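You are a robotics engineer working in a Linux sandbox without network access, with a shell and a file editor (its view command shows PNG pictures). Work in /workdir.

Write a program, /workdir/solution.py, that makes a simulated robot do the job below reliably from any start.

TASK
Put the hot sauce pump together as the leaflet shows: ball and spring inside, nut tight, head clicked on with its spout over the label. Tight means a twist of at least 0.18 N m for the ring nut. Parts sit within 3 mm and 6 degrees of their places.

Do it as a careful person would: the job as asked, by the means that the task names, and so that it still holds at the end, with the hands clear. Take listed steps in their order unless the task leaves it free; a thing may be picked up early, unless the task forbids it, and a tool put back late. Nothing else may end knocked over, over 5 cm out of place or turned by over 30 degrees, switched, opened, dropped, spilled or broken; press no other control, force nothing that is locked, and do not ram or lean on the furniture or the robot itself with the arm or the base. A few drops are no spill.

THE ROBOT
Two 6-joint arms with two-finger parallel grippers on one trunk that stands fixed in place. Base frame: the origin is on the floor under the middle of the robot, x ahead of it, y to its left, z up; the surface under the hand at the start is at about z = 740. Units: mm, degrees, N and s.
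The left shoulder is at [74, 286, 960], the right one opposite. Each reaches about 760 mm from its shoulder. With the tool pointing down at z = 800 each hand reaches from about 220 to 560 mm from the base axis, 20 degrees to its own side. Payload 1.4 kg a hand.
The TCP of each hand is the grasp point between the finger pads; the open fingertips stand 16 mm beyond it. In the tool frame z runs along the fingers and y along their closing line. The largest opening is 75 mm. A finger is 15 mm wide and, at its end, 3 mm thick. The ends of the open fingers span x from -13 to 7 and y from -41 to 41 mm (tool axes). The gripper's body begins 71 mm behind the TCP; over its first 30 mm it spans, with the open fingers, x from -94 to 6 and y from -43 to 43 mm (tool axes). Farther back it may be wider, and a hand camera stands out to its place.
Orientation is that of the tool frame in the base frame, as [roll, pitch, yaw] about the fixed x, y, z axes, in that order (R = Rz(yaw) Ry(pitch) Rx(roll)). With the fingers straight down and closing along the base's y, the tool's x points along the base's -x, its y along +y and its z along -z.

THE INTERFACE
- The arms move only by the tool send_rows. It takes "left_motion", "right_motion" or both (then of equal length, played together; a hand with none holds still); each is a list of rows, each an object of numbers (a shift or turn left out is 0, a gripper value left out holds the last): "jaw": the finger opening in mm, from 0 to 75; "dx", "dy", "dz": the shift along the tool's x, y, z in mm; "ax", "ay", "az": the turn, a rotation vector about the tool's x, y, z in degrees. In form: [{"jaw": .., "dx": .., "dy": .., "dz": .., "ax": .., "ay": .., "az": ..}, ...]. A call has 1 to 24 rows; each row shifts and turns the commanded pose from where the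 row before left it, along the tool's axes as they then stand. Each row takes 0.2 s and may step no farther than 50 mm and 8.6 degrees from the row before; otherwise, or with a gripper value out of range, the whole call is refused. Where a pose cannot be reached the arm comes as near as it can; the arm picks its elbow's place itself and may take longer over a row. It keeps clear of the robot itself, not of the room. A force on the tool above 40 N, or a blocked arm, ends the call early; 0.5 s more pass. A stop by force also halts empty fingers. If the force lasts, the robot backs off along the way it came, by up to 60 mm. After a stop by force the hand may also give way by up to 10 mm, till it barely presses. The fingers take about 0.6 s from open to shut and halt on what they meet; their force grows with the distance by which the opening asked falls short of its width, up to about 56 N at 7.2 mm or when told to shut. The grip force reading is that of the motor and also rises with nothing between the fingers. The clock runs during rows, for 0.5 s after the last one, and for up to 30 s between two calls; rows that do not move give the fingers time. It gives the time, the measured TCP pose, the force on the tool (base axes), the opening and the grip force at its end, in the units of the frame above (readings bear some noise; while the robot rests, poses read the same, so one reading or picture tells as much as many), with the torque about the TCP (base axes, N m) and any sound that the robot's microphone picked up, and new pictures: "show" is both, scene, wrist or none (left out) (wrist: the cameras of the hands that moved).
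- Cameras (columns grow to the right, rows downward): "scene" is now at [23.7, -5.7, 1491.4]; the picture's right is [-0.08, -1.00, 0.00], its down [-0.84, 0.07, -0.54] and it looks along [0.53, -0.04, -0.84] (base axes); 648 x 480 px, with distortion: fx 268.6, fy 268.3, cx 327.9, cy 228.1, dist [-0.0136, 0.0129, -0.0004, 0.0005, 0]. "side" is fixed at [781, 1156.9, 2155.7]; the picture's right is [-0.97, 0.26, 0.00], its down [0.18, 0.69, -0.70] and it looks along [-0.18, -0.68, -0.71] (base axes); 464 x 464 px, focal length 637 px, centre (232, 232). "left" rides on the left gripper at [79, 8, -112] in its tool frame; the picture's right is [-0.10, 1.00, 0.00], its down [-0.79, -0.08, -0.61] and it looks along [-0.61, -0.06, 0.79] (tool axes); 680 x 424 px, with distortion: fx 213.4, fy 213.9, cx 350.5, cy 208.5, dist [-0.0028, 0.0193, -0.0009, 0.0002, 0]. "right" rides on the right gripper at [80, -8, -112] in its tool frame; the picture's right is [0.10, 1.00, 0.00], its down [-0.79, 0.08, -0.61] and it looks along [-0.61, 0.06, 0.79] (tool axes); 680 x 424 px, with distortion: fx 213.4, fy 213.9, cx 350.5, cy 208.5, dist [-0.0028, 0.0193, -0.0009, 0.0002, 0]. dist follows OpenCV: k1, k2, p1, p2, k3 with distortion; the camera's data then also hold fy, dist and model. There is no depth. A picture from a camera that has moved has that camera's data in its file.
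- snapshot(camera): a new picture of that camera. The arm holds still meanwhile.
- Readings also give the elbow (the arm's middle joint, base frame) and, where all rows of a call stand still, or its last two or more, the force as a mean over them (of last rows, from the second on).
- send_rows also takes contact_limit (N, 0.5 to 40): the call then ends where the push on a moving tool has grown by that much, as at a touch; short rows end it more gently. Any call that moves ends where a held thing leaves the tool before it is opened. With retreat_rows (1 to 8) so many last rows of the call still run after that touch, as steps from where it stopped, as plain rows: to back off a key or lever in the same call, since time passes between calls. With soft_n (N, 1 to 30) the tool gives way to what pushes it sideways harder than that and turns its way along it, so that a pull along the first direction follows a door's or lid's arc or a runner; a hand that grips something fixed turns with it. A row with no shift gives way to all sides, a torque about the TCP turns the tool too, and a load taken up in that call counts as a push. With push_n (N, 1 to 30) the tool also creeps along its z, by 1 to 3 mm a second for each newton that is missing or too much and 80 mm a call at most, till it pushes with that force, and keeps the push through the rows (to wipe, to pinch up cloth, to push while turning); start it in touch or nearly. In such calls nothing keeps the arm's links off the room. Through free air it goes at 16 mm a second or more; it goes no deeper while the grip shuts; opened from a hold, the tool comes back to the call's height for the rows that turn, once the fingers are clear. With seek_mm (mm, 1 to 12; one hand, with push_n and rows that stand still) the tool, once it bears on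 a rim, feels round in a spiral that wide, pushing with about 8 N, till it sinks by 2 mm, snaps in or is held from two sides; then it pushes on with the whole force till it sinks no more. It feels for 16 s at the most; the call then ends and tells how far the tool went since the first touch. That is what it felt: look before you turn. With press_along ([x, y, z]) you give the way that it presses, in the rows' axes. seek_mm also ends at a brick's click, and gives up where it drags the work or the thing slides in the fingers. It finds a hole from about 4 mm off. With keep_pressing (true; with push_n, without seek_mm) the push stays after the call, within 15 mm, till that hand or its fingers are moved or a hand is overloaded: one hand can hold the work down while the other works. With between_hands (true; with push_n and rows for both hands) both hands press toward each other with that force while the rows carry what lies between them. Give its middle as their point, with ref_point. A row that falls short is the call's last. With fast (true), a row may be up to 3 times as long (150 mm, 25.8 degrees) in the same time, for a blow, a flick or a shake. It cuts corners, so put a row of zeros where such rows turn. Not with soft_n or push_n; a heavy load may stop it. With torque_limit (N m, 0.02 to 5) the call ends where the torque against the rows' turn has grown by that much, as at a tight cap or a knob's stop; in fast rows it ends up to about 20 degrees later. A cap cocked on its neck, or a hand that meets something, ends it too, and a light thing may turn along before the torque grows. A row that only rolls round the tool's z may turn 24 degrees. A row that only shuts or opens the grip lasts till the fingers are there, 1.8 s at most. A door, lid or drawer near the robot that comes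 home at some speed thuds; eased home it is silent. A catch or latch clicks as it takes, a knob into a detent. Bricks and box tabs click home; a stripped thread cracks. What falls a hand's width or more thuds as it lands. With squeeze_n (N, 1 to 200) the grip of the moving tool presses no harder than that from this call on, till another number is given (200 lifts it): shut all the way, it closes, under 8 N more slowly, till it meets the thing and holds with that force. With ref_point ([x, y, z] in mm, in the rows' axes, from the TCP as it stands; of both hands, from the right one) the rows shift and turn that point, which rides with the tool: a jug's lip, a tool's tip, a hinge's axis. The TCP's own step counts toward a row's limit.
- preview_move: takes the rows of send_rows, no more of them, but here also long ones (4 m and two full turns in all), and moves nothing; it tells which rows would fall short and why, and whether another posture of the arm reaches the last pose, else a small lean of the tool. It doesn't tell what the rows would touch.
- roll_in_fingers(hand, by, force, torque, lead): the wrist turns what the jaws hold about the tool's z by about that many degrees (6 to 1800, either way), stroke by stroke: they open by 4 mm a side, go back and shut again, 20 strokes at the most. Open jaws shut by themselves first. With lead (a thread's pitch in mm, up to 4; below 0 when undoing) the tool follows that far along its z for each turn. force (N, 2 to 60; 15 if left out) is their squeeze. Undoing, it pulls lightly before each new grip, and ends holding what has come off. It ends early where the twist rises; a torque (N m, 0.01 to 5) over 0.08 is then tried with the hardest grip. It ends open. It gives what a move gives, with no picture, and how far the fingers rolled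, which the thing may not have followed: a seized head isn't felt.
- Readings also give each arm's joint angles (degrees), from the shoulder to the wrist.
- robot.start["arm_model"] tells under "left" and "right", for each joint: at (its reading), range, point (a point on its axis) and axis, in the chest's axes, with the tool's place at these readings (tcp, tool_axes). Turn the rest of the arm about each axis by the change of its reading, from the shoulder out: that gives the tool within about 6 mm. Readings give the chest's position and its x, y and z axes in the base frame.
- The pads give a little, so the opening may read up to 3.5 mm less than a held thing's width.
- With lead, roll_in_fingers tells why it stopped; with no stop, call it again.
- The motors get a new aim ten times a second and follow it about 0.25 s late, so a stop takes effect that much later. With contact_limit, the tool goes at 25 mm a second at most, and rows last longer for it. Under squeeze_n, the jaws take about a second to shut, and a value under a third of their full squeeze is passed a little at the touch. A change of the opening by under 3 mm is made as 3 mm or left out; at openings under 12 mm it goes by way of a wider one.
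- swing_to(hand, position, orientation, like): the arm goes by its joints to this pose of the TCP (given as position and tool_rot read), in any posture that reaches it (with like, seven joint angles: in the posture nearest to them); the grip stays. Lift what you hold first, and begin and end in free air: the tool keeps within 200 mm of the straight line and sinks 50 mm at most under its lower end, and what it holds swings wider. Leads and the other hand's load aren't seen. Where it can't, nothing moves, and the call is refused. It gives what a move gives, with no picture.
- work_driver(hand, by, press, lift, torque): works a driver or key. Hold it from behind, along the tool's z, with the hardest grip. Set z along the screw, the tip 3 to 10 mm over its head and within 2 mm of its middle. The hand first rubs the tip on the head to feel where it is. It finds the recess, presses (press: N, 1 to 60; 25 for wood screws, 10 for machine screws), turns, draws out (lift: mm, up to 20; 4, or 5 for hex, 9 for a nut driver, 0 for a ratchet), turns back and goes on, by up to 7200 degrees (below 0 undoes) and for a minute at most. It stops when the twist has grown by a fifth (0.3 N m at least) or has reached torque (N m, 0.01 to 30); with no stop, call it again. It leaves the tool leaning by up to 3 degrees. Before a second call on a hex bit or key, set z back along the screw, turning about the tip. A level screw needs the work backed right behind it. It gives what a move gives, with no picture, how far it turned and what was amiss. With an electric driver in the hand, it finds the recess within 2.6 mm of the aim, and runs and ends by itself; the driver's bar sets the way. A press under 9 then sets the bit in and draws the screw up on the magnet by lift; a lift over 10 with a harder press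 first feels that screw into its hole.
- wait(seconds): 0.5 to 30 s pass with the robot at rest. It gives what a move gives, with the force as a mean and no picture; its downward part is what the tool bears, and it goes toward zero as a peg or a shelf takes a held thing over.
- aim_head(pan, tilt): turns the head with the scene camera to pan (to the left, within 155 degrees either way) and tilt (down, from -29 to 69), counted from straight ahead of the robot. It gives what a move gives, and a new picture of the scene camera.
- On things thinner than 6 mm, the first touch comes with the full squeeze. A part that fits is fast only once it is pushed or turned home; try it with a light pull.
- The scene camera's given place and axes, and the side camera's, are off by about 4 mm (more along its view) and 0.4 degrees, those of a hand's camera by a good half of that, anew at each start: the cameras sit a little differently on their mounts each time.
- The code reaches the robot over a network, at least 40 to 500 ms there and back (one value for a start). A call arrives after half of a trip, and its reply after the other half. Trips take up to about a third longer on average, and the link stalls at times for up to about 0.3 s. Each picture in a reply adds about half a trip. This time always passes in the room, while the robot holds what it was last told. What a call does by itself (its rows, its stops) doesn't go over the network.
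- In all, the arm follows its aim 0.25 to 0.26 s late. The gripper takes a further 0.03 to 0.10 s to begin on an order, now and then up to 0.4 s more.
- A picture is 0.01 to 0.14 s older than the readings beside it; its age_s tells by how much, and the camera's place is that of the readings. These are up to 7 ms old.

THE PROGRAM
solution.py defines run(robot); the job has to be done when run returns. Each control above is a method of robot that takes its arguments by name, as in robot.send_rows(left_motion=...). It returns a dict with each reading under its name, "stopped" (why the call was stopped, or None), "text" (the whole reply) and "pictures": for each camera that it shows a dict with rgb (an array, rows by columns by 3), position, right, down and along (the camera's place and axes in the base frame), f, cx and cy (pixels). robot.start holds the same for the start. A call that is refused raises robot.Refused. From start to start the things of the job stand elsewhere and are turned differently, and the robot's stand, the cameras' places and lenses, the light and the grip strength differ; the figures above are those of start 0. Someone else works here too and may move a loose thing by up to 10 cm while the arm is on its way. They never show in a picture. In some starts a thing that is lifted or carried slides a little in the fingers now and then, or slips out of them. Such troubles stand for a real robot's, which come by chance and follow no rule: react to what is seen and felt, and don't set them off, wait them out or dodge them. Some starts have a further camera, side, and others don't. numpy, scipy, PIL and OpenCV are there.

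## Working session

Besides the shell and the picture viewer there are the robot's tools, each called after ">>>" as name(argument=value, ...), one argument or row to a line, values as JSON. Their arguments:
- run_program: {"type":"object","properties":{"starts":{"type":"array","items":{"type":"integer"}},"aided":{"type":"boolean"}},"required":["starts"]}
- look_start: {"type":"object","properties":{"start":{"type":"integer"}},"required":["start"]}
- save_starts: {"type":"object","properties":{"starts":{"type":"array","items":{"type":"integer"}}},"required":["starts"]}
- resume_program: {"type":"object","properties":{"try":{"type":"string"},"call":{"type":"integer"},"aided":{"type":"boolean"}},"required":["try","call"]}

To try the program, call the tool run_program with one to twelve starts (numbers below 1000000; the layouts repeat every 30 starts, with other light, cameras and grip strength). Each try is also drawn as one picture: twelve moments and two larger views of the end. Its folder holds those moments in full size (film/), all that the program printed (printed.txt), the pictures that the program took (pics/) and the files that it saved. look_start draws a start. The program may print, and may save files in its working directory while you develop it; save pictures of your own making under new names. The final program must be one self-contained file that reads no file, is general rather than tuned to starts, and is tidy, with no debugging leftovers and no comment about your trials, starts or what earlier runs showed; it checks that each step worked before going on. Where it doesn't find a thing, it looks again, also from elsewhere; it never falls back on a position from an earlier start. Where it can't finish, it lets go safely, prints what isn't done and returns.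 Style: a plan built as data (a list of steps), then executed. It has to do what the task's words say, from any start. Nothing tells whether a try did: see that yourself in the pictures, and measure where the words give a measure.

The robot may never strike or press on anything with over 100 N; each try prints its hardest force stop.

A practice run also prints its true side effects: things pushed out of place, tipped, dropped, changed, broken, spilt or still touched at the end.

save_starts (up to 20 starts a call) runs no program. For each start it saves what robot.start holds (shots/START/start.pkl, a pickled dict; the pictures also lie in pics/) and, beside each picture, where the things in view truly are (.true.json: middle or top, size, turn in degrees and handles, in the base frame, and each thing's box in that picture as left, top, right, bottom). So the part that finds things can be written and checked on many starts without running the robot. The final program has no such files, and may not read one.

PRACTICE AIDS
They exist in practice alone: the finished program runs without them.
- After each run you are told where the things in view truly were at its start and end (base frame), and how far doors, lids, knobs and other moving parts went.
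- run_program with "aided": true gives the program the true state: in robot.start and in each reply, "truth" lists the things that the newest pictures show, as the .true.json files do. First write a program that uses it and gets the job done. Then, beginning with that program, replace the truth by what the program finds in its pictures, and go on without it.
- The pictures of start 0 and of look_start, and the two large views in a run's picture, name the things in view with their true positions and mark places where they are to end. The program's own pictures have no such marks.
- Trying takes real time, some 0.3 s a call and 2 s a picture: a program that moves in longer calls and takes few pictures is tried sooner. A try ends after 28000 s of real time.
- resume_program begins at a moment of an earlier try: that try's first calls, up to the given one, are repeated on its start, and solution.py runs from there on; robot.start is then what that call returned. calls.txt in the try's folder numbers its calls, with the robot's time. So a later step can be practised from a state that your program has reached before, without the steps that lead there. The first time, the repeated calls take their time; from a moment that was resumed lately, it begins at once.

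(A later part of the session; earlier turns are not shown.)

```bash
cd /workdir && ls src dev && wc -l src/* && cat build.sh && cat src/a_geometry.py src/b_solids.py
```

```text
dev:
base.py
bl.py
bl2.py
bl3.py
cal0.py
cfg.py
cr.py
crops.py
d1.py
dims.py
dims2.py
ed.py
err.pkl
errfit.py
fall.sh
fd.py
fingers.py
h1.py
hc.py
hc2.py
hc3.py
hook.py
jar1.py
kinfit.py
lg.sh
lib.py
m1.py
m2.py
meas.py
meas2.py
mos.py
ov.py
pall.sh
pd.py
pl.py
plot.py
q1.py
r.py
s1.py
s2.py
sl.py
spr.py
stiff.py
sv.py
t1.py
top.py
tp.py
x0.py
x1.py
x2.py
zo.py

src:
a_geometry.py
b_solids.py
c_kinematics.py
d_parts.py
e_view.py
f_world.py
g_rig.py
h_plan.py
i_eyes.py
j_find.py
k_scout.py
l_handling.py
m_assembly.py
n_main.py
    92 src/a_geometry.py
   259 src/b_solids.py
   132 src/c_kinematics.py
    65 src/d_parts.py
   195 src/e_view.py
   167 src/f_world.py
   134 src/g_rig.py
   314 src/h_plan.py
    57 src/i_eyes.py
   200 src/j_find.py
   133 src/k_scout.py
   189 src/l_handling.py
   149 src/m_assembly.py
    63 src/n_main.py
  2149 total
#!/bin/bash
# build.sh [dev files...]
cd /workdir; cat src/*.py "$@" > solution.py; python - <<'P'
s=open('/workdir/solution.py').read().rstrip('\n')+'\n'; open('/workdir/solution.py','w').write(s); compile(s,'solution.py','exec'); print(len(s.splitlines()),'lines')
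P
import copy
import itertools
import math
from dataclasses import dataclass
from functools import cached_property, partial

import cv2
import numpy as np
from scipy import ndimage
from scipy.spatial.transform import Rotation

# --------------------------------------------------------------------------- geometry (mm, degrees)

X, Y, Z = np.eye(3)
TABLE = 740.0


def norm(v):
    return float(np.linalg.norm(v))


def unit(v):
    v = np.asarray(v, float)
    return v / (np.linalg.norm(v, axis=-1, keepdims=True) + 1e-12)


def turn(vector):
    """Rotation matrix of a rotation vector."""
    return cv2.Rodrigues(np.radians(np.asarray(vector, float)))[0]


def turn_of(matrix):
    """Rotation vector of a rotation matrix."""
    return Rotation.from_matrix(matrix[:3, :3]).as_rotvec(degrees=True)


def frame(position=(0, 0, 0), axes=np.eye(3)):
    pose = np.eye(4)
    pose[:3, :3], pose[:3, 3] = axes, position
    return pose


def inverse(pose):
    return frame(-pose[:3, :3].T @ pose[:3, 3], pose[:3, :3].T)


def carry(pose, points):
    return np.asarray(points, float) @ pose[:3, :3].T + pose[:3, 3]


def moved(pose, shift):
    return frame(pose[:3, 3] + shift, pose[:3, :3])


def nudged(pose, step):
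    """The pose shifted by step[:3] and turned about its own origin by step[3:], in the outer axes."""
    return frame(pose[:3, 3] + step[:3], turn(step[3:]) @ pose[:3, :3])


def gap(pose, origin):
    """The step that nudges origin to pose."""
    return np.r_[pose[:3, 3] - origin[:3, 3], turn_of(pose[:3, :3] @ origin[:3, :3].T)]


def swing_onto(a, b):
    """The shortest rotation that takes direction a to direction b."""
    axis = np.cross(a, b)
    if norm(axis) < 1e-9:
        axis = np.cross(a, X if abs(unit(a)[0]) < 0.9 else Y)
    return turn(unit(axis) * angle_between(a, b))


def angle_between(a, b):
    return math.degrees(math.atan2(norm(np.cross(a, b)), np.dot(a, b)))


def bearing(v):
    return math.degrees(math.atan2(v[1], v[0]))


def toward(degrees):
    return np.array([math.cos(math.radians(degrees)), math.sin(math.radians(degrees)), 0.0])


def wrap(degrees, period=360.0):
    return (degrees + period / 2) % period - period / 2


def flat(v):
    return np.array([v[0], v[1], 0.0])


# --------------------------------------------------------------------------- solids and their edges
# edges(eye) gives points, tangents, outward directions and whether each point lies on the outline
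# (1: unless the thing itself lies behind it, 2: always);
# depth(eye, ends) gives how far each sight line from the eye to an end runs through the solid;
# distance(points) gives how far each point lies outside it.


def span_between(origin, step, low, high):
    step = np.where(np.abs(step) < 1e-9, 1e-9, step)
    a, b = (low - origin) / step, (high - origin) / step
    return np.minimum(a, b), np.maximum(a, b)


def span_within(origin, step, radius):
    a = np.einsum("ij,ij->i", step, step) + 1e-12
    b = step @ origin
    root = np.sqrt(np.maximum(b * b - a * (origin @ origin - radius ** 2), 0))
    return (-b - root) / a, (-b + root) / a


def overlap(*spans):
    low, high = 0.0, 1.0
    for a, b in spans:
        low, high = np.maximum(low, a), np.minimum(high, b)
    return np.maximum(high - low, 0)


def outside_of(*excesses):
    return np.sqrt(sum(np.maximum(e, 0) ** 2 for e in excesses)) + np.minimum(np.max(excesses, axis=0), 0)


def spokes(count):
    a = (np.arange(count) + 0.5) * 2 * math.pi / count
    return np.c_[np.cos(a), np.sin(a), np.zeros(count)]


def segment(a, b, outward, outline, pitch):
    count = max(2, int(norm(b - a) / pitch))
    share = (np.arange(count)[:, None] + 0.5) / count
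    return a + share * (b - a), np.tile(unit(b - a), (count, 1)), np.tile(outward, (count, 1)), np.full(count, int(outline))


@dataclass
class Round:
    """A cylinder along z, with a bore if that is given."""
    radius: float
    low: float
    high: float
    bore: float = 0.0
    rims: str = "low high"
    at: np.ndarray = None

    def edges(self, eye, pitch):
        found = []
        for name, z, up in (("low", self.low, -1), ("high", self.high, 1)):
            for radius, side in ((self.radius, 1), (self.bore, -1)):
                if radius and name in self.rims:
                    out = spokes(max(12, int(2 * math.pi * radius / pitch)))
                    points = radius * out + z * Z
                    wall_seen = side * np.einsum("ij,ij->i", out, eye - points) > 0
                    face_seen = up * (eye[2] - z) > 0
                    outward = side * out if face_seen else np.tile(up * Z, (len(out), 1))
                    keep = wall_seen | face_seen
                    found.append((points[keep], np.cross(Z, out)[keep], outward[keep], (wall_seen != face_seen)[keep] + 0))
        away = norm(eye[:2])
        if away > self.radius:
            for side in (-1, 1):
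                out = toward(bearing(eye) + side * math.degrees(math.acos(self.radius / away)))
                found.append(segment(self.radius * out + self.low * Z, self.radius * out + self.high * Z, out, True, pitch))
        return found

    def depth(self, eye, ends):
        step = ends - eye
        spans = [span_between(eye[2], step[:, 2], self.low, self.high), span_within(eye[:2], step[:, :2], self.radius)]
        inside = overlap(*spans)
        if self.bore:
            inside = inside - overlap(*spans, span_within(eye[:2], step[:, :2], self.bore))
        return inside * np.linalg.norm(step, axis=1)

    def distance(self, points):
        x, y, z = np.moveaxis(points, -1, 0)
        return outside_of(np.hypot(x, y) - self.radius, np.maximum(self.low - z, z - self.high))


@dataclass
class Turned:
    """A smooth body about the z axis, of which only the outline shows. Its profile lists radius and height."""
    profile: tuple
    at: np.ndarray = None

    def edges(self, eye, pitch):
        profile, found = np.array(self.profile, float), []
        normals = unit(np.diff(profile, axis=0)[:, ::-1] * (1, -1))
        grazing = (normals * (profile[:-1] - (0, eye[2]))).sum(1) / (normals[:, 0] * norm(eye[:2]) + 1e-9)
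        limits = np.arccos(np.clip(grazing, -1, 1))

        def around(angles, pair):
            angles = np.atleast_1d(angles) + math.atan2(eye[1], eye[0])
            return np.c_[pair[0] * np.cos(angles), pair[0] * np.sin(angles), np.full(len(angles), pair[1])]

        for i, side in itertools.product(range(len(normals)), (1, -1)):
            if 0 < limits[i] < math.pi:
                ends = [around(side * limits[i], pair)[0] for pair in (profile[i], profile[i + 1], normals[i])]
                found.append(segment(*ends, True, pitch))
            if i and limits[i] != limits[i - 1] and np.linalg.det(normals[i - 1:i + 1]) > 0:
                count = math.ceil(abs(limits[i] - limits[i - 1]) * profile[i, 0] / pitch)
                angles = side * (limits[i - 1] + (limits[i] - limits[i - 1]) * (np.arange(count) + 0.5) / count)
                outward = around(angles, unit(normals[i] + normals[i - 1]))
                found.append((around(angles, profile[i]), np.cross(Z, around(angles, (1, 0))), outward, np.full(count, 1)))
        return found

    @cached_property
    def core(self):
        return [Round(min(a[0], b[0]), a[1], b[1]) for a, b in zip(self.profile, self.profile[1:]) if b[1] > a[1]]

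    def depth(self, eye, ends):
        return sum(piece.depth(eye, ends) for piece in self.core)

    def distance(self, points):
        return np.min([piece.distance(points) for piece in self.core], axis=0) - 1


@dataclass
class Block:
    """A box about the z axis."""
    half_x: float
    half_y: float
    low: float
    high: float
    creases: bool = True
    at: np.ndarray = None

    def edges(self, eye, pitch):
        low, high = np.array([-self.half_x, -self.half_y, self.low]), np.array([self.half_x, self.half_y, self.high])
        seen, found = (eye < low, eye > high), []
        for along, i, j in ((0, 1, 2), (1, 0, 2), (2, 0, 1)):
            for m, n in ((0, 0), (0, 1), (1, 0), (1, 1)):
                if seen[m][i] + 0 + seen[n][j] in ((1, 2) if self.creases else (1,)):
                    a, outward = low.copy(), np.zeros(3)
                    a[i], a[j] = (low, high)[m][i], (low, high)[n][j]
                    b = a.copy()
                    b[along] = high[along]
                    outward[i if seen[n][j] else j] = 2 * (m if seen[n][j] else n) - 1
                    found.append(segment(a, b, outward, seen[m][i] != seen[n][j], 1.5 * pitch))
        return found

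    def spans(self, eye, step, inset=0.0):
        halves = (self.half_x - inset, self.half_y - inset)
        return [span_between(eye[2], step[:, 2], self.low, self.high)] + [
            span_between(eye[i], step[:, i], -half, half) for i, half in enumerate(halves)]

    def depth(self, eye, ends):
        return overlap(*self.spans(eye, ends - eye)) * np.linalg.norm(ends - eye, axis=1)

    def across(self, points):
        return outside_of(np.abs(points[..., 0]) - self.half_x, np.abs(points[..., 1]) - self.half_y)

    def distance(self, points):
        return outside_of(self.across(points), np.maximum(self.low - points[..., 2], points[..., 2] - self.high))


@dataclass
class Pot(Block):
    """An open box with rounded corners, whose rim shows as a bright line."""
    wall: float = 3.0
    corner: float = 4.5

    def edges(self, eye, pitch):
        half, found = np.array([self.half_x, self.half_y, 0.0]), []
        for out, along in ((X, Y), (-X, Y), (Y, X), (-Y, X)):
            run = (half - self.corner - 2) * along
            for inset, z, outward, on_rim in ((0, self.high, out, True), (self.wall, self.high, -out, True),
                                              (self.wall, self.low + 4.5, -out, False), (0.3, self.low + 0.7, out - Z, False)):
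                middle = (half - inset) * out + z * Z
                found.append(segment(middle - run, middle + run, outward, 2 * on_rim, 1.5 * pitch))
        for signs in ((1, 1, 0), (1, -1, 0), (-1, 1, 0), (-1, -1, 0)):
            middle = (half - self.corner) * signs
            sides = Round(self.corner, self.low + 4, self.high - 4, rims="").edges(eye - middle, 1.5 * pitch)
            found += [(p + middle, t, o, 0 * outline) for p, t, o, outline in sides if (o[0] * signs >= 0).all()]
        return found

    def depth(self, eye, ends):
        step, cut = ends - eye, self.half_x + self.half_y - self.corner
        spans = self.spans(eye, step) + [span_between(eye @ d, step @ d, -cut, cut) for d in (X + Y, X - Y)]
        return (overlap(*spans) - overlap(*spans, *self.spans(eye, step, self.wall))) * np.linalg.norm(step, axis=1)

    def across(self, points):
        return np.abs(super().across(points) + self.wall / 2) - self.wall / 2


@dataclass
class Sphere:
    radius: float
    at: np.ndarray = None

    def edges(self, eye, pitch):
        sine = self.radius / norm(eye)
        ring = spokes(max(12, int(2 * math.pi * self.radius / pitch))) @ swing_onto(Z, eye).T
        out = sine * unit(eye) + math.sqrt(max(1 - sine ** 2, 0)) * ring
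        return [(self.radius * out, np.cross(unit(eye), ring), out, np.full(len(out), 1))]

    def depth(self, eye, ends):
        step = ends - eye
        return overlap(span_within(eye, step, self.radius)) * np.linalg.norm(step, axis=1)

    def distance(self, points):
        return np.linalg.norm(points, axis=-1) - self.radius


@dataclass
class Wires:
    """Bare edges that hide nothing: each a start, an end and an outward direction."""
    lines: list
    at: np.ndarray = None

    def edges(self, eye, pitch):
        return [segment(a, b, outward, True, pitch) for a, b, outward in self.lines]

    def depth(self, eye, ends):
        return np.zeros(len(ends))


PLAIN, DARK, BRIGHT, RED, BLUE = (0, 0, 0), (-1, -1, -1), (1, 1, 1), (1, -0.7, -0.7), (-1, 0, 0.8)
WIRY = None


@dataclass
class Shape:
    """The solids of one thing. Its tint is the way its colour differs from what is usually behind it;
    a wiry thing stands out only by its texture."""
    solids: list
    tint: tuple = PLAIN

    def edges(self, eye, pitch):
        found = []
        for solid in self.solids:
            if solid.at is None:
                found += solid.edges(eye, pitch)
            else:
                axes = solid.at[:3, :3].T
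                found += [(carry(solid.at, p), t @ axes, o @ axes, outline)
                          for p, t, o, outline in solid.edges(carry(inverse(solid.at), eye), pitch)]
        return [np.concatenate(column) for column in zip(*found)]

    def depth(self, eye, ends):
        total = np.zeros(len(ends))
        for solid in self.solids:
            if solid.at is None:
                total += solid.depth(eye, ends)
            else:
                back = inverse(solid.at)
                total += solid.depth(carry(back, eye), carry(back, ends))
        return total

    def distance(self, points):
        return np.min([solid.distance(points if solid.at is None else carry(inverse(solid.at), points))
                       for solid in self.solids], axis=0)
```

```bash
cd /workdir && cat src/c_kinematics.py src/d_parts.py src/e_view.py
```

```text
# --------------------------------------------------------------------------- the arms' build

HANDS = ("left", "right")
MIRROR = {"left": -1, "right": 1}
SHOULDER = {"left": np.array([60.0, 300.0, 959.6]), "right": np.array([60.0, -300.0, 959.6])}
JOINT_LOW = np.array([-148.0, -88.0, 2.0, -88.0, 2.0, -118.0])
JOINT_HIGH = np.array([173.0, 118.0, 175.0, 88.0, 178.0, 118.0])
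JOINT_ZERO = np.array([0.0, 0.0, 0.0, 0.0, 90.0, 0.0])
JOINT_AXIS = (2, 1, 1, 1, 0, 2)
LINK = np.array([(0, 0, 0), (20.5, 0, 0), (0, 0, 264), (-60, 0, 244.9), (0, 0, 74), (0, 0, 166)], float)
TCP_OFFSET = np.array([44.0, 0.0, 0.0])
FINGER_TIP = 16.0
FINGER_BACK = 6.0
# A finger's sections in the tool frame: z, its thickness, and x of its slanted edge.
FINGER = np.array([(16, 3.0, -2.0), (13, 3.6, -5.2), (6, 4.9, -11.9), (-4, 6.5, -19.6), (-15, 9.2, -26.4),
                   (-30, 15.8, -36.4), (-45, 22.0, -47.5), (-71, 32.0, -94.0)])
FINGER_CORNERS = np.array([(FINGER_BACK, 0, FINGER_TIP), (FINGER[0, 2], 0, FINGER_TIP)])


def about(axis, degrees):
    """Rotation matrices about x, y or z (0, 1, 2), for any array of angles."""
    a = np.radians(degrees)
    i, j = (axis + 1) % 3, (axis + 2) % 3
    m = np.zeros(np.shape(a) + (3, 3))
    m[..., axis, axis] = 1
    m[..., i, i] = m[..., j, j] = np.cos(a)
    m[..., j, i], m[..., i, j] = np.sin(a), -np.sin(a)
    return m


def frames(positions, axes):
    poses = np.zeros(np.broadcast_shapes(np.shape(positions)[:-1], np.shape(axes)[:-2]) + (4, 4))
    poses[..., :3, :3], poses[..., :3, 3], poses[..., 3, 3] = axes, positions, 1
    return poses


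def joint_sign(hand, index):
    return 1 if JOINT_AXIS[index] == 1 else MIRROR[hand]


def joint_frames(hand, joints):
    """Place and axes of each joint, for any array of postures."""
    joints = np.asarray(joints, float)
    place, axes, found = SHOULDER[hand], np.eye(3), []
    for i, axis in enumerate(JOINT_AXIS):
        place = place + axes @ LINK[i]
        axes = axes @ about(axis, joint_sign(hand, i) * (joints[..., i] - JOINT_ZERO[i]))
        found.append((place, axes))
    return found


def tool_pose(hand, joints):
    place, axes = joint_frames(hand, joints)[-1]
    return frames(place + axes @ TCP_OFFSET, axes)


def posture_for(hand, poses):
    """Joint angles for any array of tool poses; not-a-number where a pose is out of reach."""
    axes = poses[..., :3, :3]
    wrist = poses[..., :3, 3] - axes @ (TCP_OFFSET + LINK[5]) - SHOULDER[hand]
    heading = np.degrees(np.arctan2(wrist[..., 1], wrist[..., 0]))
    axes = about(2, -heading) @ axes
    side = -np.degrees(np.arcsin(np.clip(axes[..., 1, 2], -1, 1)))
    pitch = np.arctan2(axes[..., 0, 2], axes[..., 2, 2]) % (2 * math.pi)
    rest = about(0, -side) @ about(1, -np.degrees(pitch)) @ axes
    roll = np.degrees(np.arctan2(rest[..., 1, 0], rest[..., 0, 0]))
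    out = np.hypot(wrist[..., 0], wrist[..., 1]) - LINK[1, 0] - LINK[4, 2] * np.sin(pitch)
    up = wrist[..., 2] - LINK[4, 2] * np.cos(pitch)
    upper, fore = norm(LINK[2]), norm(LINK[3])
    cosine = (out ** 2 + up ** 2 - upper ** 2 - fore ** 2) / (2 * upper * fore)
    bend = np.arccos(np.where(np.abs(cosine) <= 1, cosine, np.nan))
    shoulder = np.degrees(np.arctan2(out, up) - np.arctan2(fore * np.sin(bend), upper + fore * np.cos(bend)))
    elbow = np.degrees(bend + math.atan2(-LINK[3, 0], LINK[3, 2]))
    m = MIRROR[hand]
    return np.stack([m * heading, shoulder, elbow, np.degrees(pitch) - shoulder - elbow, 90 + m * side, m * roll], -1)


def room_in_joints(joints):
    """Degrees to the nearest joint stop or to a straight elbow; far below zero when out of reach."""
    room = np.minimum(joints - JOINT_LOW, JOINT_HIGH - joints).min(-1)
    return np.nan_to_num(np.minimum(room, (joints[..., 2] - 22.0) / 2), nan=-90.0)


def pointing(heading, tilt):
    """Tool axes with the fingers down, leaning by tilt toward the heading, and the camera behind them."""
    return about(2, heading) @ about(1, -np.asarray(tilt, float)) @ np.diag([-1.0, 1.0, -1.0])


def finger_outline(opening):
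    """The fingers' edges as the hand's own camera sees them."""
    lines = []
    for side in (-1, 1):
        back = [np.array([FINGER_BACK, side * (opening / 2 + thick), z]) for z, thick, _ in FINGER[1:-1]]
        slant = [np.array([x, side * opening / 2, z]) for z, _, x in FINGER[1:-1]]
        lines += [(a, b, side * Y) for a, b in zip(back, back[1:])]
        lines += [(a, b, -side * Y) for a, b in zip(slant, slant[1:])]
    return Shape([Wires(lines)], DARK)


def gripper_hulls(opening):
    """Corner points of convex pieces that cover the gripper, in the tool frame."""
    hulls = [np.array([(x, y, z) for x in (-94, 8) for y in (-50, 50) for z in (-68, -100)], float)]
    for side in (-1, 1):
        rings = [[(FINGER_BACK, side * opening / 2, z), (FINGER_BACK, side * (opening / 2 + thick), z),
                  (x, side * opening / 2, z)] for z, thick, x in FINGER]
        hulls += [np.array(a + b) for a, b in zip(rings, rings[1:])]
    return hulls


def hand_spheres(opening):
    """Centres and radii of spheres that cover the fingers, the gripper's body and the camera, in the tool frame."""
    spheres = []
    for z in (14, 9, 3, -4, -12, -21, -31, -43, -57):
        thick, slant = (np.interp(-z, -FINGER[:, 0], FINGER[:, i]) for i in (1, 2))
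        r = thick / 2
        for x in np.linspace(FINGER_BACK - r, slant + r, 2 if z > 0 else 3):
            spheres += [(x, side * (opening / 2 + r), z, r - min(z, 0) / 15) for side in (-1, 1)]
    spheres += [(x, y, -86, 22) for x in (-78, -44, -10) for y in (-40, 0, 40)]
    spheres += [(-44, 0, -120, 45), (-44, 0, -166, 48), (20, 0, -128, 22), (52, 0, -128, 20)]
    spheres += [(87, y, -118, 20) for y in (-14, 14)]
    return np.array(spheres, float)


def arm_spheres(hand, joints, spheres):
    """Centres, for any array of postures, and radii of the given tool-frame spheres and of those along the arm."""
    chain = joint_frames(hand, joints)
    place, axes = chain[-1]
    on_tool = place[..., None, :] + (spheres[:, :3] + TCP_OFFSET) @ np.swapaxes(axes, -1, -2)
    on_links = [chain[3][0] + share * (chain[2][0] - chain[3][0]) for share in (0, 0.25, 0.5, 0.75, 1)]
    return np.concatenate([on_tool, np.stack(on_links, -2)], -2), np.r_[spheres[:, 3], np.full(len(on_links), 55.0)]


# --------------------------------------------------------------------------- the things of the job
# Each thing's frame has its origin at the middle of its foot and z up along its axis.


@dataclass
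class Pinch:
    height: float               # where on the thing's axis the pads take it
    width: float
    depth: float                # how far behind the fingertips that point lies
    floor: float = 1.0          # the fingertips stay above this height
    squeeze: float = 30.0


@dataclass
class Kind:
    shape: Shape
    height: float
    radius: float
    cue: str                    # what makes it stand out from the table
    levels: tuple               # the heights at which that cue is looked for
    symmetry: float = 0.0       # the turn about z that maps it onto itself; 0: any
    pinch: Pinch = None
    lying: tuple = None         # on its side: how high its foot's middle lies, and the angle of its axis to the vertical
    side_pinch: Pinch = None    # how it is taken then
    plate: float = 0.0          # the height of a flat top on which other things may stand


def tube(start, end, radius):
    start, end = np.array(start, float), np.array(end, float)
    return Round(radius, 0, norm(end - start), rims="", at=frame(start, swing_onto(Z, end - start)))


def socket(x, y, radius, top):
    return Round(radius, 14, top, radius - 3, rims="high", at=frame((x, y, 0)))


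JAR, LID, BARREL, BALL, SPRING, PLUNGER, NUT, COLLAR, HEAD, BOARD, LEAFLET = (
    "jar", "lid", "barrel", "ball", "spring", "plunger", "nut", "collar", "head", "board", "leaflet")
KINDS = {
    LID: Kind(Shape([Block(56, 76, 8, 12, creases=False), Round(21, 12, 30, 17.1)], DARK), 30, 94, "dark", (11,), 180,
              Pinch(22, 42, 7, floor=13.5, squeeze=200), plate=12),
    BOARD: Kind(Shape([Block(80, 65, 0, 14), socket(-45, 35.5, 15, 44), socket(45, 35.5, 17, 26),
                       socket(-45, -35.5, 16.5, 26)], BLUE), 44, 103, "blue", (13,), 360, plate=14),
    JAR: Kind(Shape([Pot(55, 75, 0, 113)], BRIGHT), 113, 93, "texture", (112,), 180, Pinch(102, 4, 8, squeeze=200)),
    LEAFLET: Kind(Shape([Block(210, 25, 0, 306, at=frame(axes=turn(-30 * X)) @ frame(25 * Y)),
                         Block(225, 120, 0, 5, at=frame(115 * Y))]), 265, 290, "white", (8,), 360),
    NUT: Kind(Shape([Round(25, 0, 20.6, 7.9)], DARK), 21, 25, "dark", (18,), pinch=Pinch(11, 50, 7, floor=2, squeeze=45)),
    HEAD: Kind(Shape([Turned(((0, 0), (16, 0), (16, 13.5), (18.5, 19.4), (19.1, 25.5), (12, 28.3), (0, 29))),
                      tube((0, -19, 19.5), (0, -88, 21.5), 6), tube((0, -100, 14), (0, -100, 3), 5)], RED),
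               29, 105, "red", (21,), 360, Pinch(22, 38, 10, squeeze=200)),
    COLLAR: Kind(Shape([Round(12, 0, 14, 8.3)], RED), 14, 12, "red", (9,), pinch=Pinch(7, 24, 5.5, floor=0),
                 lying=(12, 90), side_pinch=Pinch(7, 24, 5, floor=0)),
    BARREL: Kind(Shape([Round(11.8, 0, 25, rims="low"), Round(16.2, 25, 101.5, 14.2, rims="low"),
                        Round(19.8, 101.5, 104, 14.2)]), 104, 20, "texture", (102.5, 102.5, 10),
                 pinch=Pinch(102.7, 39.6, 8, squeeze=40), lying=(14.9, 87.3), side_pinch=Pinch(55, 32.4, 8)),
    PLUNGER: Kind(Shape([Round(13, 0, 15), Round(6.9, 15, 81, rims="high")]), 81, 13, "texture", (10, 45, 76),
                  pinch=Pinch(66, 13.8, 10, squeeze=40), lying=(13.3, 94.5), side_pinch=Pinch(48, 13.8, 5, squeeze=40)),
    SPRING: Kind(Shape([Round(11.5, 0, 40)], WIRY), 40, 11.5, "texture", (8, 32), pinch=Pinch(31, 23, 9),
                 lying=(11.5, 90), side_pinch=Pinch(22, 23, 7)),
    BALL: Kind(Shape([Sphere(7, frame((0, 0, 7)))]), 14, 7, "texture", (7,), pinch=Pinch(7, 14, 4.5, floor=-1, squeeze=20)),
}
BULKY = (LID, BOARD, JAR, LEAFLET)
LABEL = np.array([(x, -75, z) for x in np.linspace(-36, 36, 9) for z in (55, 62, 71, 78)], float)


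# --------------------------------------------------------------------------- fitting shapes to pictures

EDGE_NOISE = 0.45       # px
OUTLINE_BIAS = 0.25     # px by which blur may swell or shrink a whole outline
WIRY_BIAS = 2.0         # the same for an outline of texture
FARFETCHED = 6.0        # standard deviations from the expected pose beyond which a fit is not believed


def sampled(image, pixels):
    """The image's values at any array of pixel places."""
    places = np.asarray(pixels, np.float32).reshape(-1, 2)
    rows = np.zeros((len(places) // 512 + 1, 512, 2), np.float32)
    rows.reshape(-1, 2)[:len(places)] = places
    values = cv2.remap(image, rows, None, cv2.INTER_LINEAR).reshape((-1,) + image.shape[2:])
    return values[:len(places)].reshape(np.shape(pixels)[:-1] + image.shape[2:])


def step_up(value, threshold, softness):
    return np.clip(0.5 + (value - threshold) / (2 * softness), 0, 1)


class View:
    """One picture of a hand's camera. Points are given in the camera's frame."""

    def __init__(self, picture):
        self.focal = np.array([picture["f"], picture.get("fy", picture["f"])], float)
        self.centre = np.array([picture["cx"], picture["cy"]], float)
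        self.lens = np.array(picture.get("dist", np.zeros(5)), float)
        self.colour = cv2.GaussianBlur(picture["rgb"].astype(np.float32), (0, 0), 0.7)
        self.slope = np.dstack([cv2.Sobel(self.colour, -1, *order, ksize=1) / 2 for order in ((1, 0), (0, 1))])
        self.busy = np.sqrt(2 * (self.slope ** 2).mean(2))
        self.knee = max(2.2, 2.5 * float(np.median(self.busy)))
        self.free = np.ones(self.busy.shape, np.uint8)

    @cached_property
    def texture(self):
        """Near 1 in and between edges that lie close together, near 0 on smooth or wholly blue surfaces."""
        not_blue = cv2.dilate(step_up(self.colour[..., 0] / (self.colour[..., 2] + 1), 0.78, 0.08), np.ones((3, 3)))
        edgy = not_blue * self.busy ** 2 / (self.busy ** 2 + (1.2 * self.knee) ** 2)
        closed = cv2.morphologyEx(edgy, cv2.MORPH_CLOSE, cv2.getStructuringElement(cv2.MORPH_ELLIPSE, (7, 7)))
        return cv2.GaussianBlur(closed, (0, 0), 0.8)

    def pixels(self, points):
        p = points[..., :2] / np.maximum(points[..., 2:], 1.0)
        x, y = p[..., :1], p[..., 1:]
        k1, k2, p1, p2, k3 = self.lens
        r = np.minimum(x * x + y * y, 5.0)
        skew = np.concatenate([2 * p1 * x * y + p2 * (r + 2 * x * x), p1 * (r + 2 * y * y) + 2 * p2 * x * y], -1)
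        return (p * (1 + r * (k1 + r * (k2 + r * k3))) + skew) * self.focal + self.centre

    def cover(self, hulls):
        """Leave out the parts of the picture that show these convex pieces."""
        for hull in hulls:
            cv2.fillConvexPoly(self.free, cv2.convexHull(np.round(self.pixels(hull)).astype(np.int32)), 0)
        self.free = cv2.erode(self.free, np.ones((5, 5), np.uint8))

    def shows(self, points):
        pixels = np.round(self.pixels(points)).astype(int)
        inside = (points[..., 2] > 20) & (pixels >= 4).all(-1) & (pixels < np.array(self.free.shape[::-1]) - 4).all(-1)
        inside &= np.linalg.norm(points[..., :2], axis=-1) < 2 * points[..., 2]
        pixels[~inside] = 0
        return inside & (self.free[pixels[..., 1], pixels[..., 0]] > 0)

    def strength(self, pixels, normals, outline, tint):
        """How much of an edge lies across each normal, at each of the places given for it (edge, place, 2)."""
        if tint is WIRY:
            inner, outer = (sampled(self.texture, pixels + beyond * normals) for beyond in (0.3, 2.3))
            return 8 * self.knee * np.maximum(inner - outer, 0)
        dx, dy = sampled(self.slope[..., :3], pixels), sampled(self.slope[..., 3:], pixels)
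        nx, ny = normals[..., :1], normals[..., 1:]
        across, along = dx * nx + dy * ny, dy * nx - dx * ny
        value = np.sqrt((across ** 2).mean(-1)) - 0.7 * np.sqrt((along ** 2).mean(-1))
        return np.where(outline & (across @ np.array(tint, np.float32) > 0), 0, np.maximum(value, 0))


@dataclass
class Edges:
    """A shape's edge points that a view should show."""
    points: np.ndarray
    pixels: np.ndarray
    normals: np.ndarray
    outline: np.ndarray
    share: float


def edges_in(view, shape, pose, blockers=(), spacing=2.5):
    eye = inverse(pose)[:3, 3]
    points, tangents, outward, outline = shape.edges(eye, max(1.0, spacing * norm(eye) / view.focal[0]))
    facing = shape.depth(eye, points + 0.15 * outward + 0.3 * unit(eye - points)) < 0.05
    points, tangents, outward, outline = points[facing], tangents[facing], outward[facing], outline[facing]
    outline = outline > (shape.depth(eye, eye + 3 * (points + 0.7 * outward - eye)) > 0.05)
    if shape.tint is WIRY:
        points, tangents, outward, outline = points[outline], tangents[outline], outward[outline], outline[outline]
    ahead = carry(pose, points)
    seen = view.shows(ahead)
    for other, back in blockers:
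        if seen.any():
            seen[seen] = other.depth(back[:3, 3], carry(back, ahead[seen])) < 0.8
    pixels = view.pixels(ahead[seen])
    normals = unit(view.pixels(carry(pose, points[seen] + 0.1 * tangents[seen])) - pixels)[:, ::-1] * (-1, 1)
    side = ((view.pixels(carry(pose, points[seen] + 0.1 * outward[seen])) - pixels) * normals).sum(1)
    return Edges(points[seen], pixels, normals * np.sign(side)[:, None], outline[seen], seen.sum() / max(len(seen), 1))


def nearest_edges(view, edges, tint, reach):
    """For each edge point the offset along its normal to the likeliest edge in the picture, and its weight."""
    offsets = np.arange(-math.ceil(2.5 * reach) - 1, math.ceil(2.5 * reach) + 2.0)
    places = edges.pixels[:, None] + offsets[:, None] * edges.normals[:, None]
    value = view.strength(places, edges.normals[:, None], edges.outline[:, None], tint)
    inner = value[:, 1:-1]
    weight = ((inner >= value[:, :-2]) & (inner > value[:, 2:])) * inner ** 2 / (inner ** 2 + view.knee ** 2)
    i, j = np.arange(len(value)), (weight * np.exp(-0.5 * (offsets[1:-1] / reach) ** 2)).argmax(1)
    a, b, c = value[i, j], value[i, j + 1], value[i, j + 2]
    return offsets[j + 1] + np.clip(0.5 * (a - c) / np.minimum(a - 2 * b + c, -1e-6), -0.5, 0.5), weight[i, j]


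def pixel_rates(view, edges, pose):
    """How far each edge point moves along its normal as the pose is nudged."""
    ahead = carry(pose, edges.points)
    lateral = edges.normals * view.focal / ahead[:, 2:]
    rates = np.c_[lateral, -(lateral * ahead[:, :2]).sum(1) / ahead[:, 2]]
    return np.c_[rates, np.radians(np.cross(ahead - pose[:3, 3], rates))]


@dataclass
class Fit:
    """A shape fitted to a view. For a step s from the expected pose, its misfit is s.weight.s - 2 pull.s."""
    pose: np.ndarray
    score: float = 0.0
    weight: np.ndarray = None
    pull: np.ndarray = None
    edges: Edges = None


def fit_from(view, shape, pose, expected, spread, blockers, reaches):
    prior = np.zeros((7, 7))
    prior[:6, :6], prior[6, 6] = np.linalg.inv(spread), (WIRY_BIAS if shape.tint is WIRY else OUTLINE_BIAS) ** -2
    bias = 0.0
    for reach in reaches:
        edges = edges_in(view, shape, pose, blockers)
        if len(edges.points) < 6:
            return Fit(pose)
        offsets, strength = nearest_edges(view, edges, shape.tint, reach)
        rates, step = np.c_[pixel_rates(view, edges, pose), edges.outline], np.r_[np.zeros(6), bias]
        so_far = np.r_[gap(pose, expected), 0.0]
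        for _ in range(3):
            weights = strength / (1 + ((rates @ step - offsets) / (0.6 * reach)) ** 2) / EDGE_NOISE ** 2
            weight, pull = rates.T @ (rates * weights[:, None]), rates.T @ (weights * offsets)
            step = np.linalg.solve(weight + prior, pull - prior @ so_far)
        pose, bias = nudged(pose, step[:6]), step[6]
    if gap(pose, expected) @ prior[:6, :6] @ gap(pose, expected) > FARFETCHED ** 2:
        return Fit(expected, edges=edges)
    score = float(np.mean(strength * np.exp(-0.5 * ((rates @ step - offsets) / 0.6) ** 2)))
    pull = pull + weight @ so_far
    through_bias = weight[:6, 6] / (weight[6, 6] + prior[6, 6])
    return Fit(pose, score, weight[:6, :6] - np.outer(through_bias, weight[6, :6]), pull[:6] - through_bias * pull[6], edges)


def likely_shifts(view, shape, pose, spread, blockers):
    """The likeliest nudges of the pose, within its spread, that slide the shape's image onto edges."""
    edges = edges_in(view, shape, pose, blockers, 4.0)
    if len(edges.points) < 5:
        return []
    middle = carry(pose, edges.points).mean(0)
    rates = pixel_rates(view, Edges(np.tile(edges.points.mean(0), (2, 1)), None, np.eye(2), None, 1), pose)
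    scatter = rates @ spread @ rates.T + 0.3 * np.eye(2)
    reach = np.minimum(3.2 * np.sqrt(np.diag(scatter)), 45.0)
    if reach.max() < 3.5:
        return [np.zeros(6)]
    stride = 1.0 if reach.max() < 15 or middle[2] > 12 * np.ptp(edges.points, axis=0).max() else 1.5
    grid = np.stack(np.meshgrid(*[stride * np.arange(-int(r / stride), int(r / stride) + 1) for r in reach]), -1)
    pick = slice(None, None, len(edges.points) // 90 + 1)
    value = view.strength(edges.pixels[pick, None, None] + grid, edges.normals[pick, None, None],
                          edges.outline[pick, None, None], shape.tint)
    value = cv2.GaussianBlur((value / (value + 1.5 * view.knee)).mean(0), (0, 0), 0.9)
    value *= np.exp(-0.02 * np.einsum("...i,ij,...j", grid, np.linalg.inv(scatter), grid))
    peaks = np.argwhere(value == ndimage.maximum_filter(value, 5))
    peaks = sorted(map(tuple, peaks), key=lambda p: -value[p])[:3]
    return [spread @ rates.T @ np.linalg.solve(scatter, grid[p]) for p in peaks if value[p] >= 0.6 * value[peaks[0]]]


def fit_shape(view, shape, expected, spread, blockers=()):
    """The best fit of a shape whose pose is expected with this covariance."""
    edges = edges_in(view, shape, expected, blockers, 6.0)
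    if len(edges.points) < 4:
        return Fit(expected)
    rates = pixel_rates(view, edges, expected)
    doubt = math.sqrt(np.einsum("ij,jk,ik->i", rates, spread, rates).max())
    widest = min(doubt, 0.08 * np.ptp(edges.pixels, axis=0).max())
    reaches = [r for r in (6, 4, 3, 2) if r < 1.5 * widest] + [1.4, 1, 1]
    fits = [fit_from(view, shape, nudged(expected, step), expected, spread, blockers, reaches)
            for step in likely_shifts(view, shape, expected, spread, blockers)]
    return max(fits + [Fit(expected, edges=edges)], key=lambda fit: fit.score)
```

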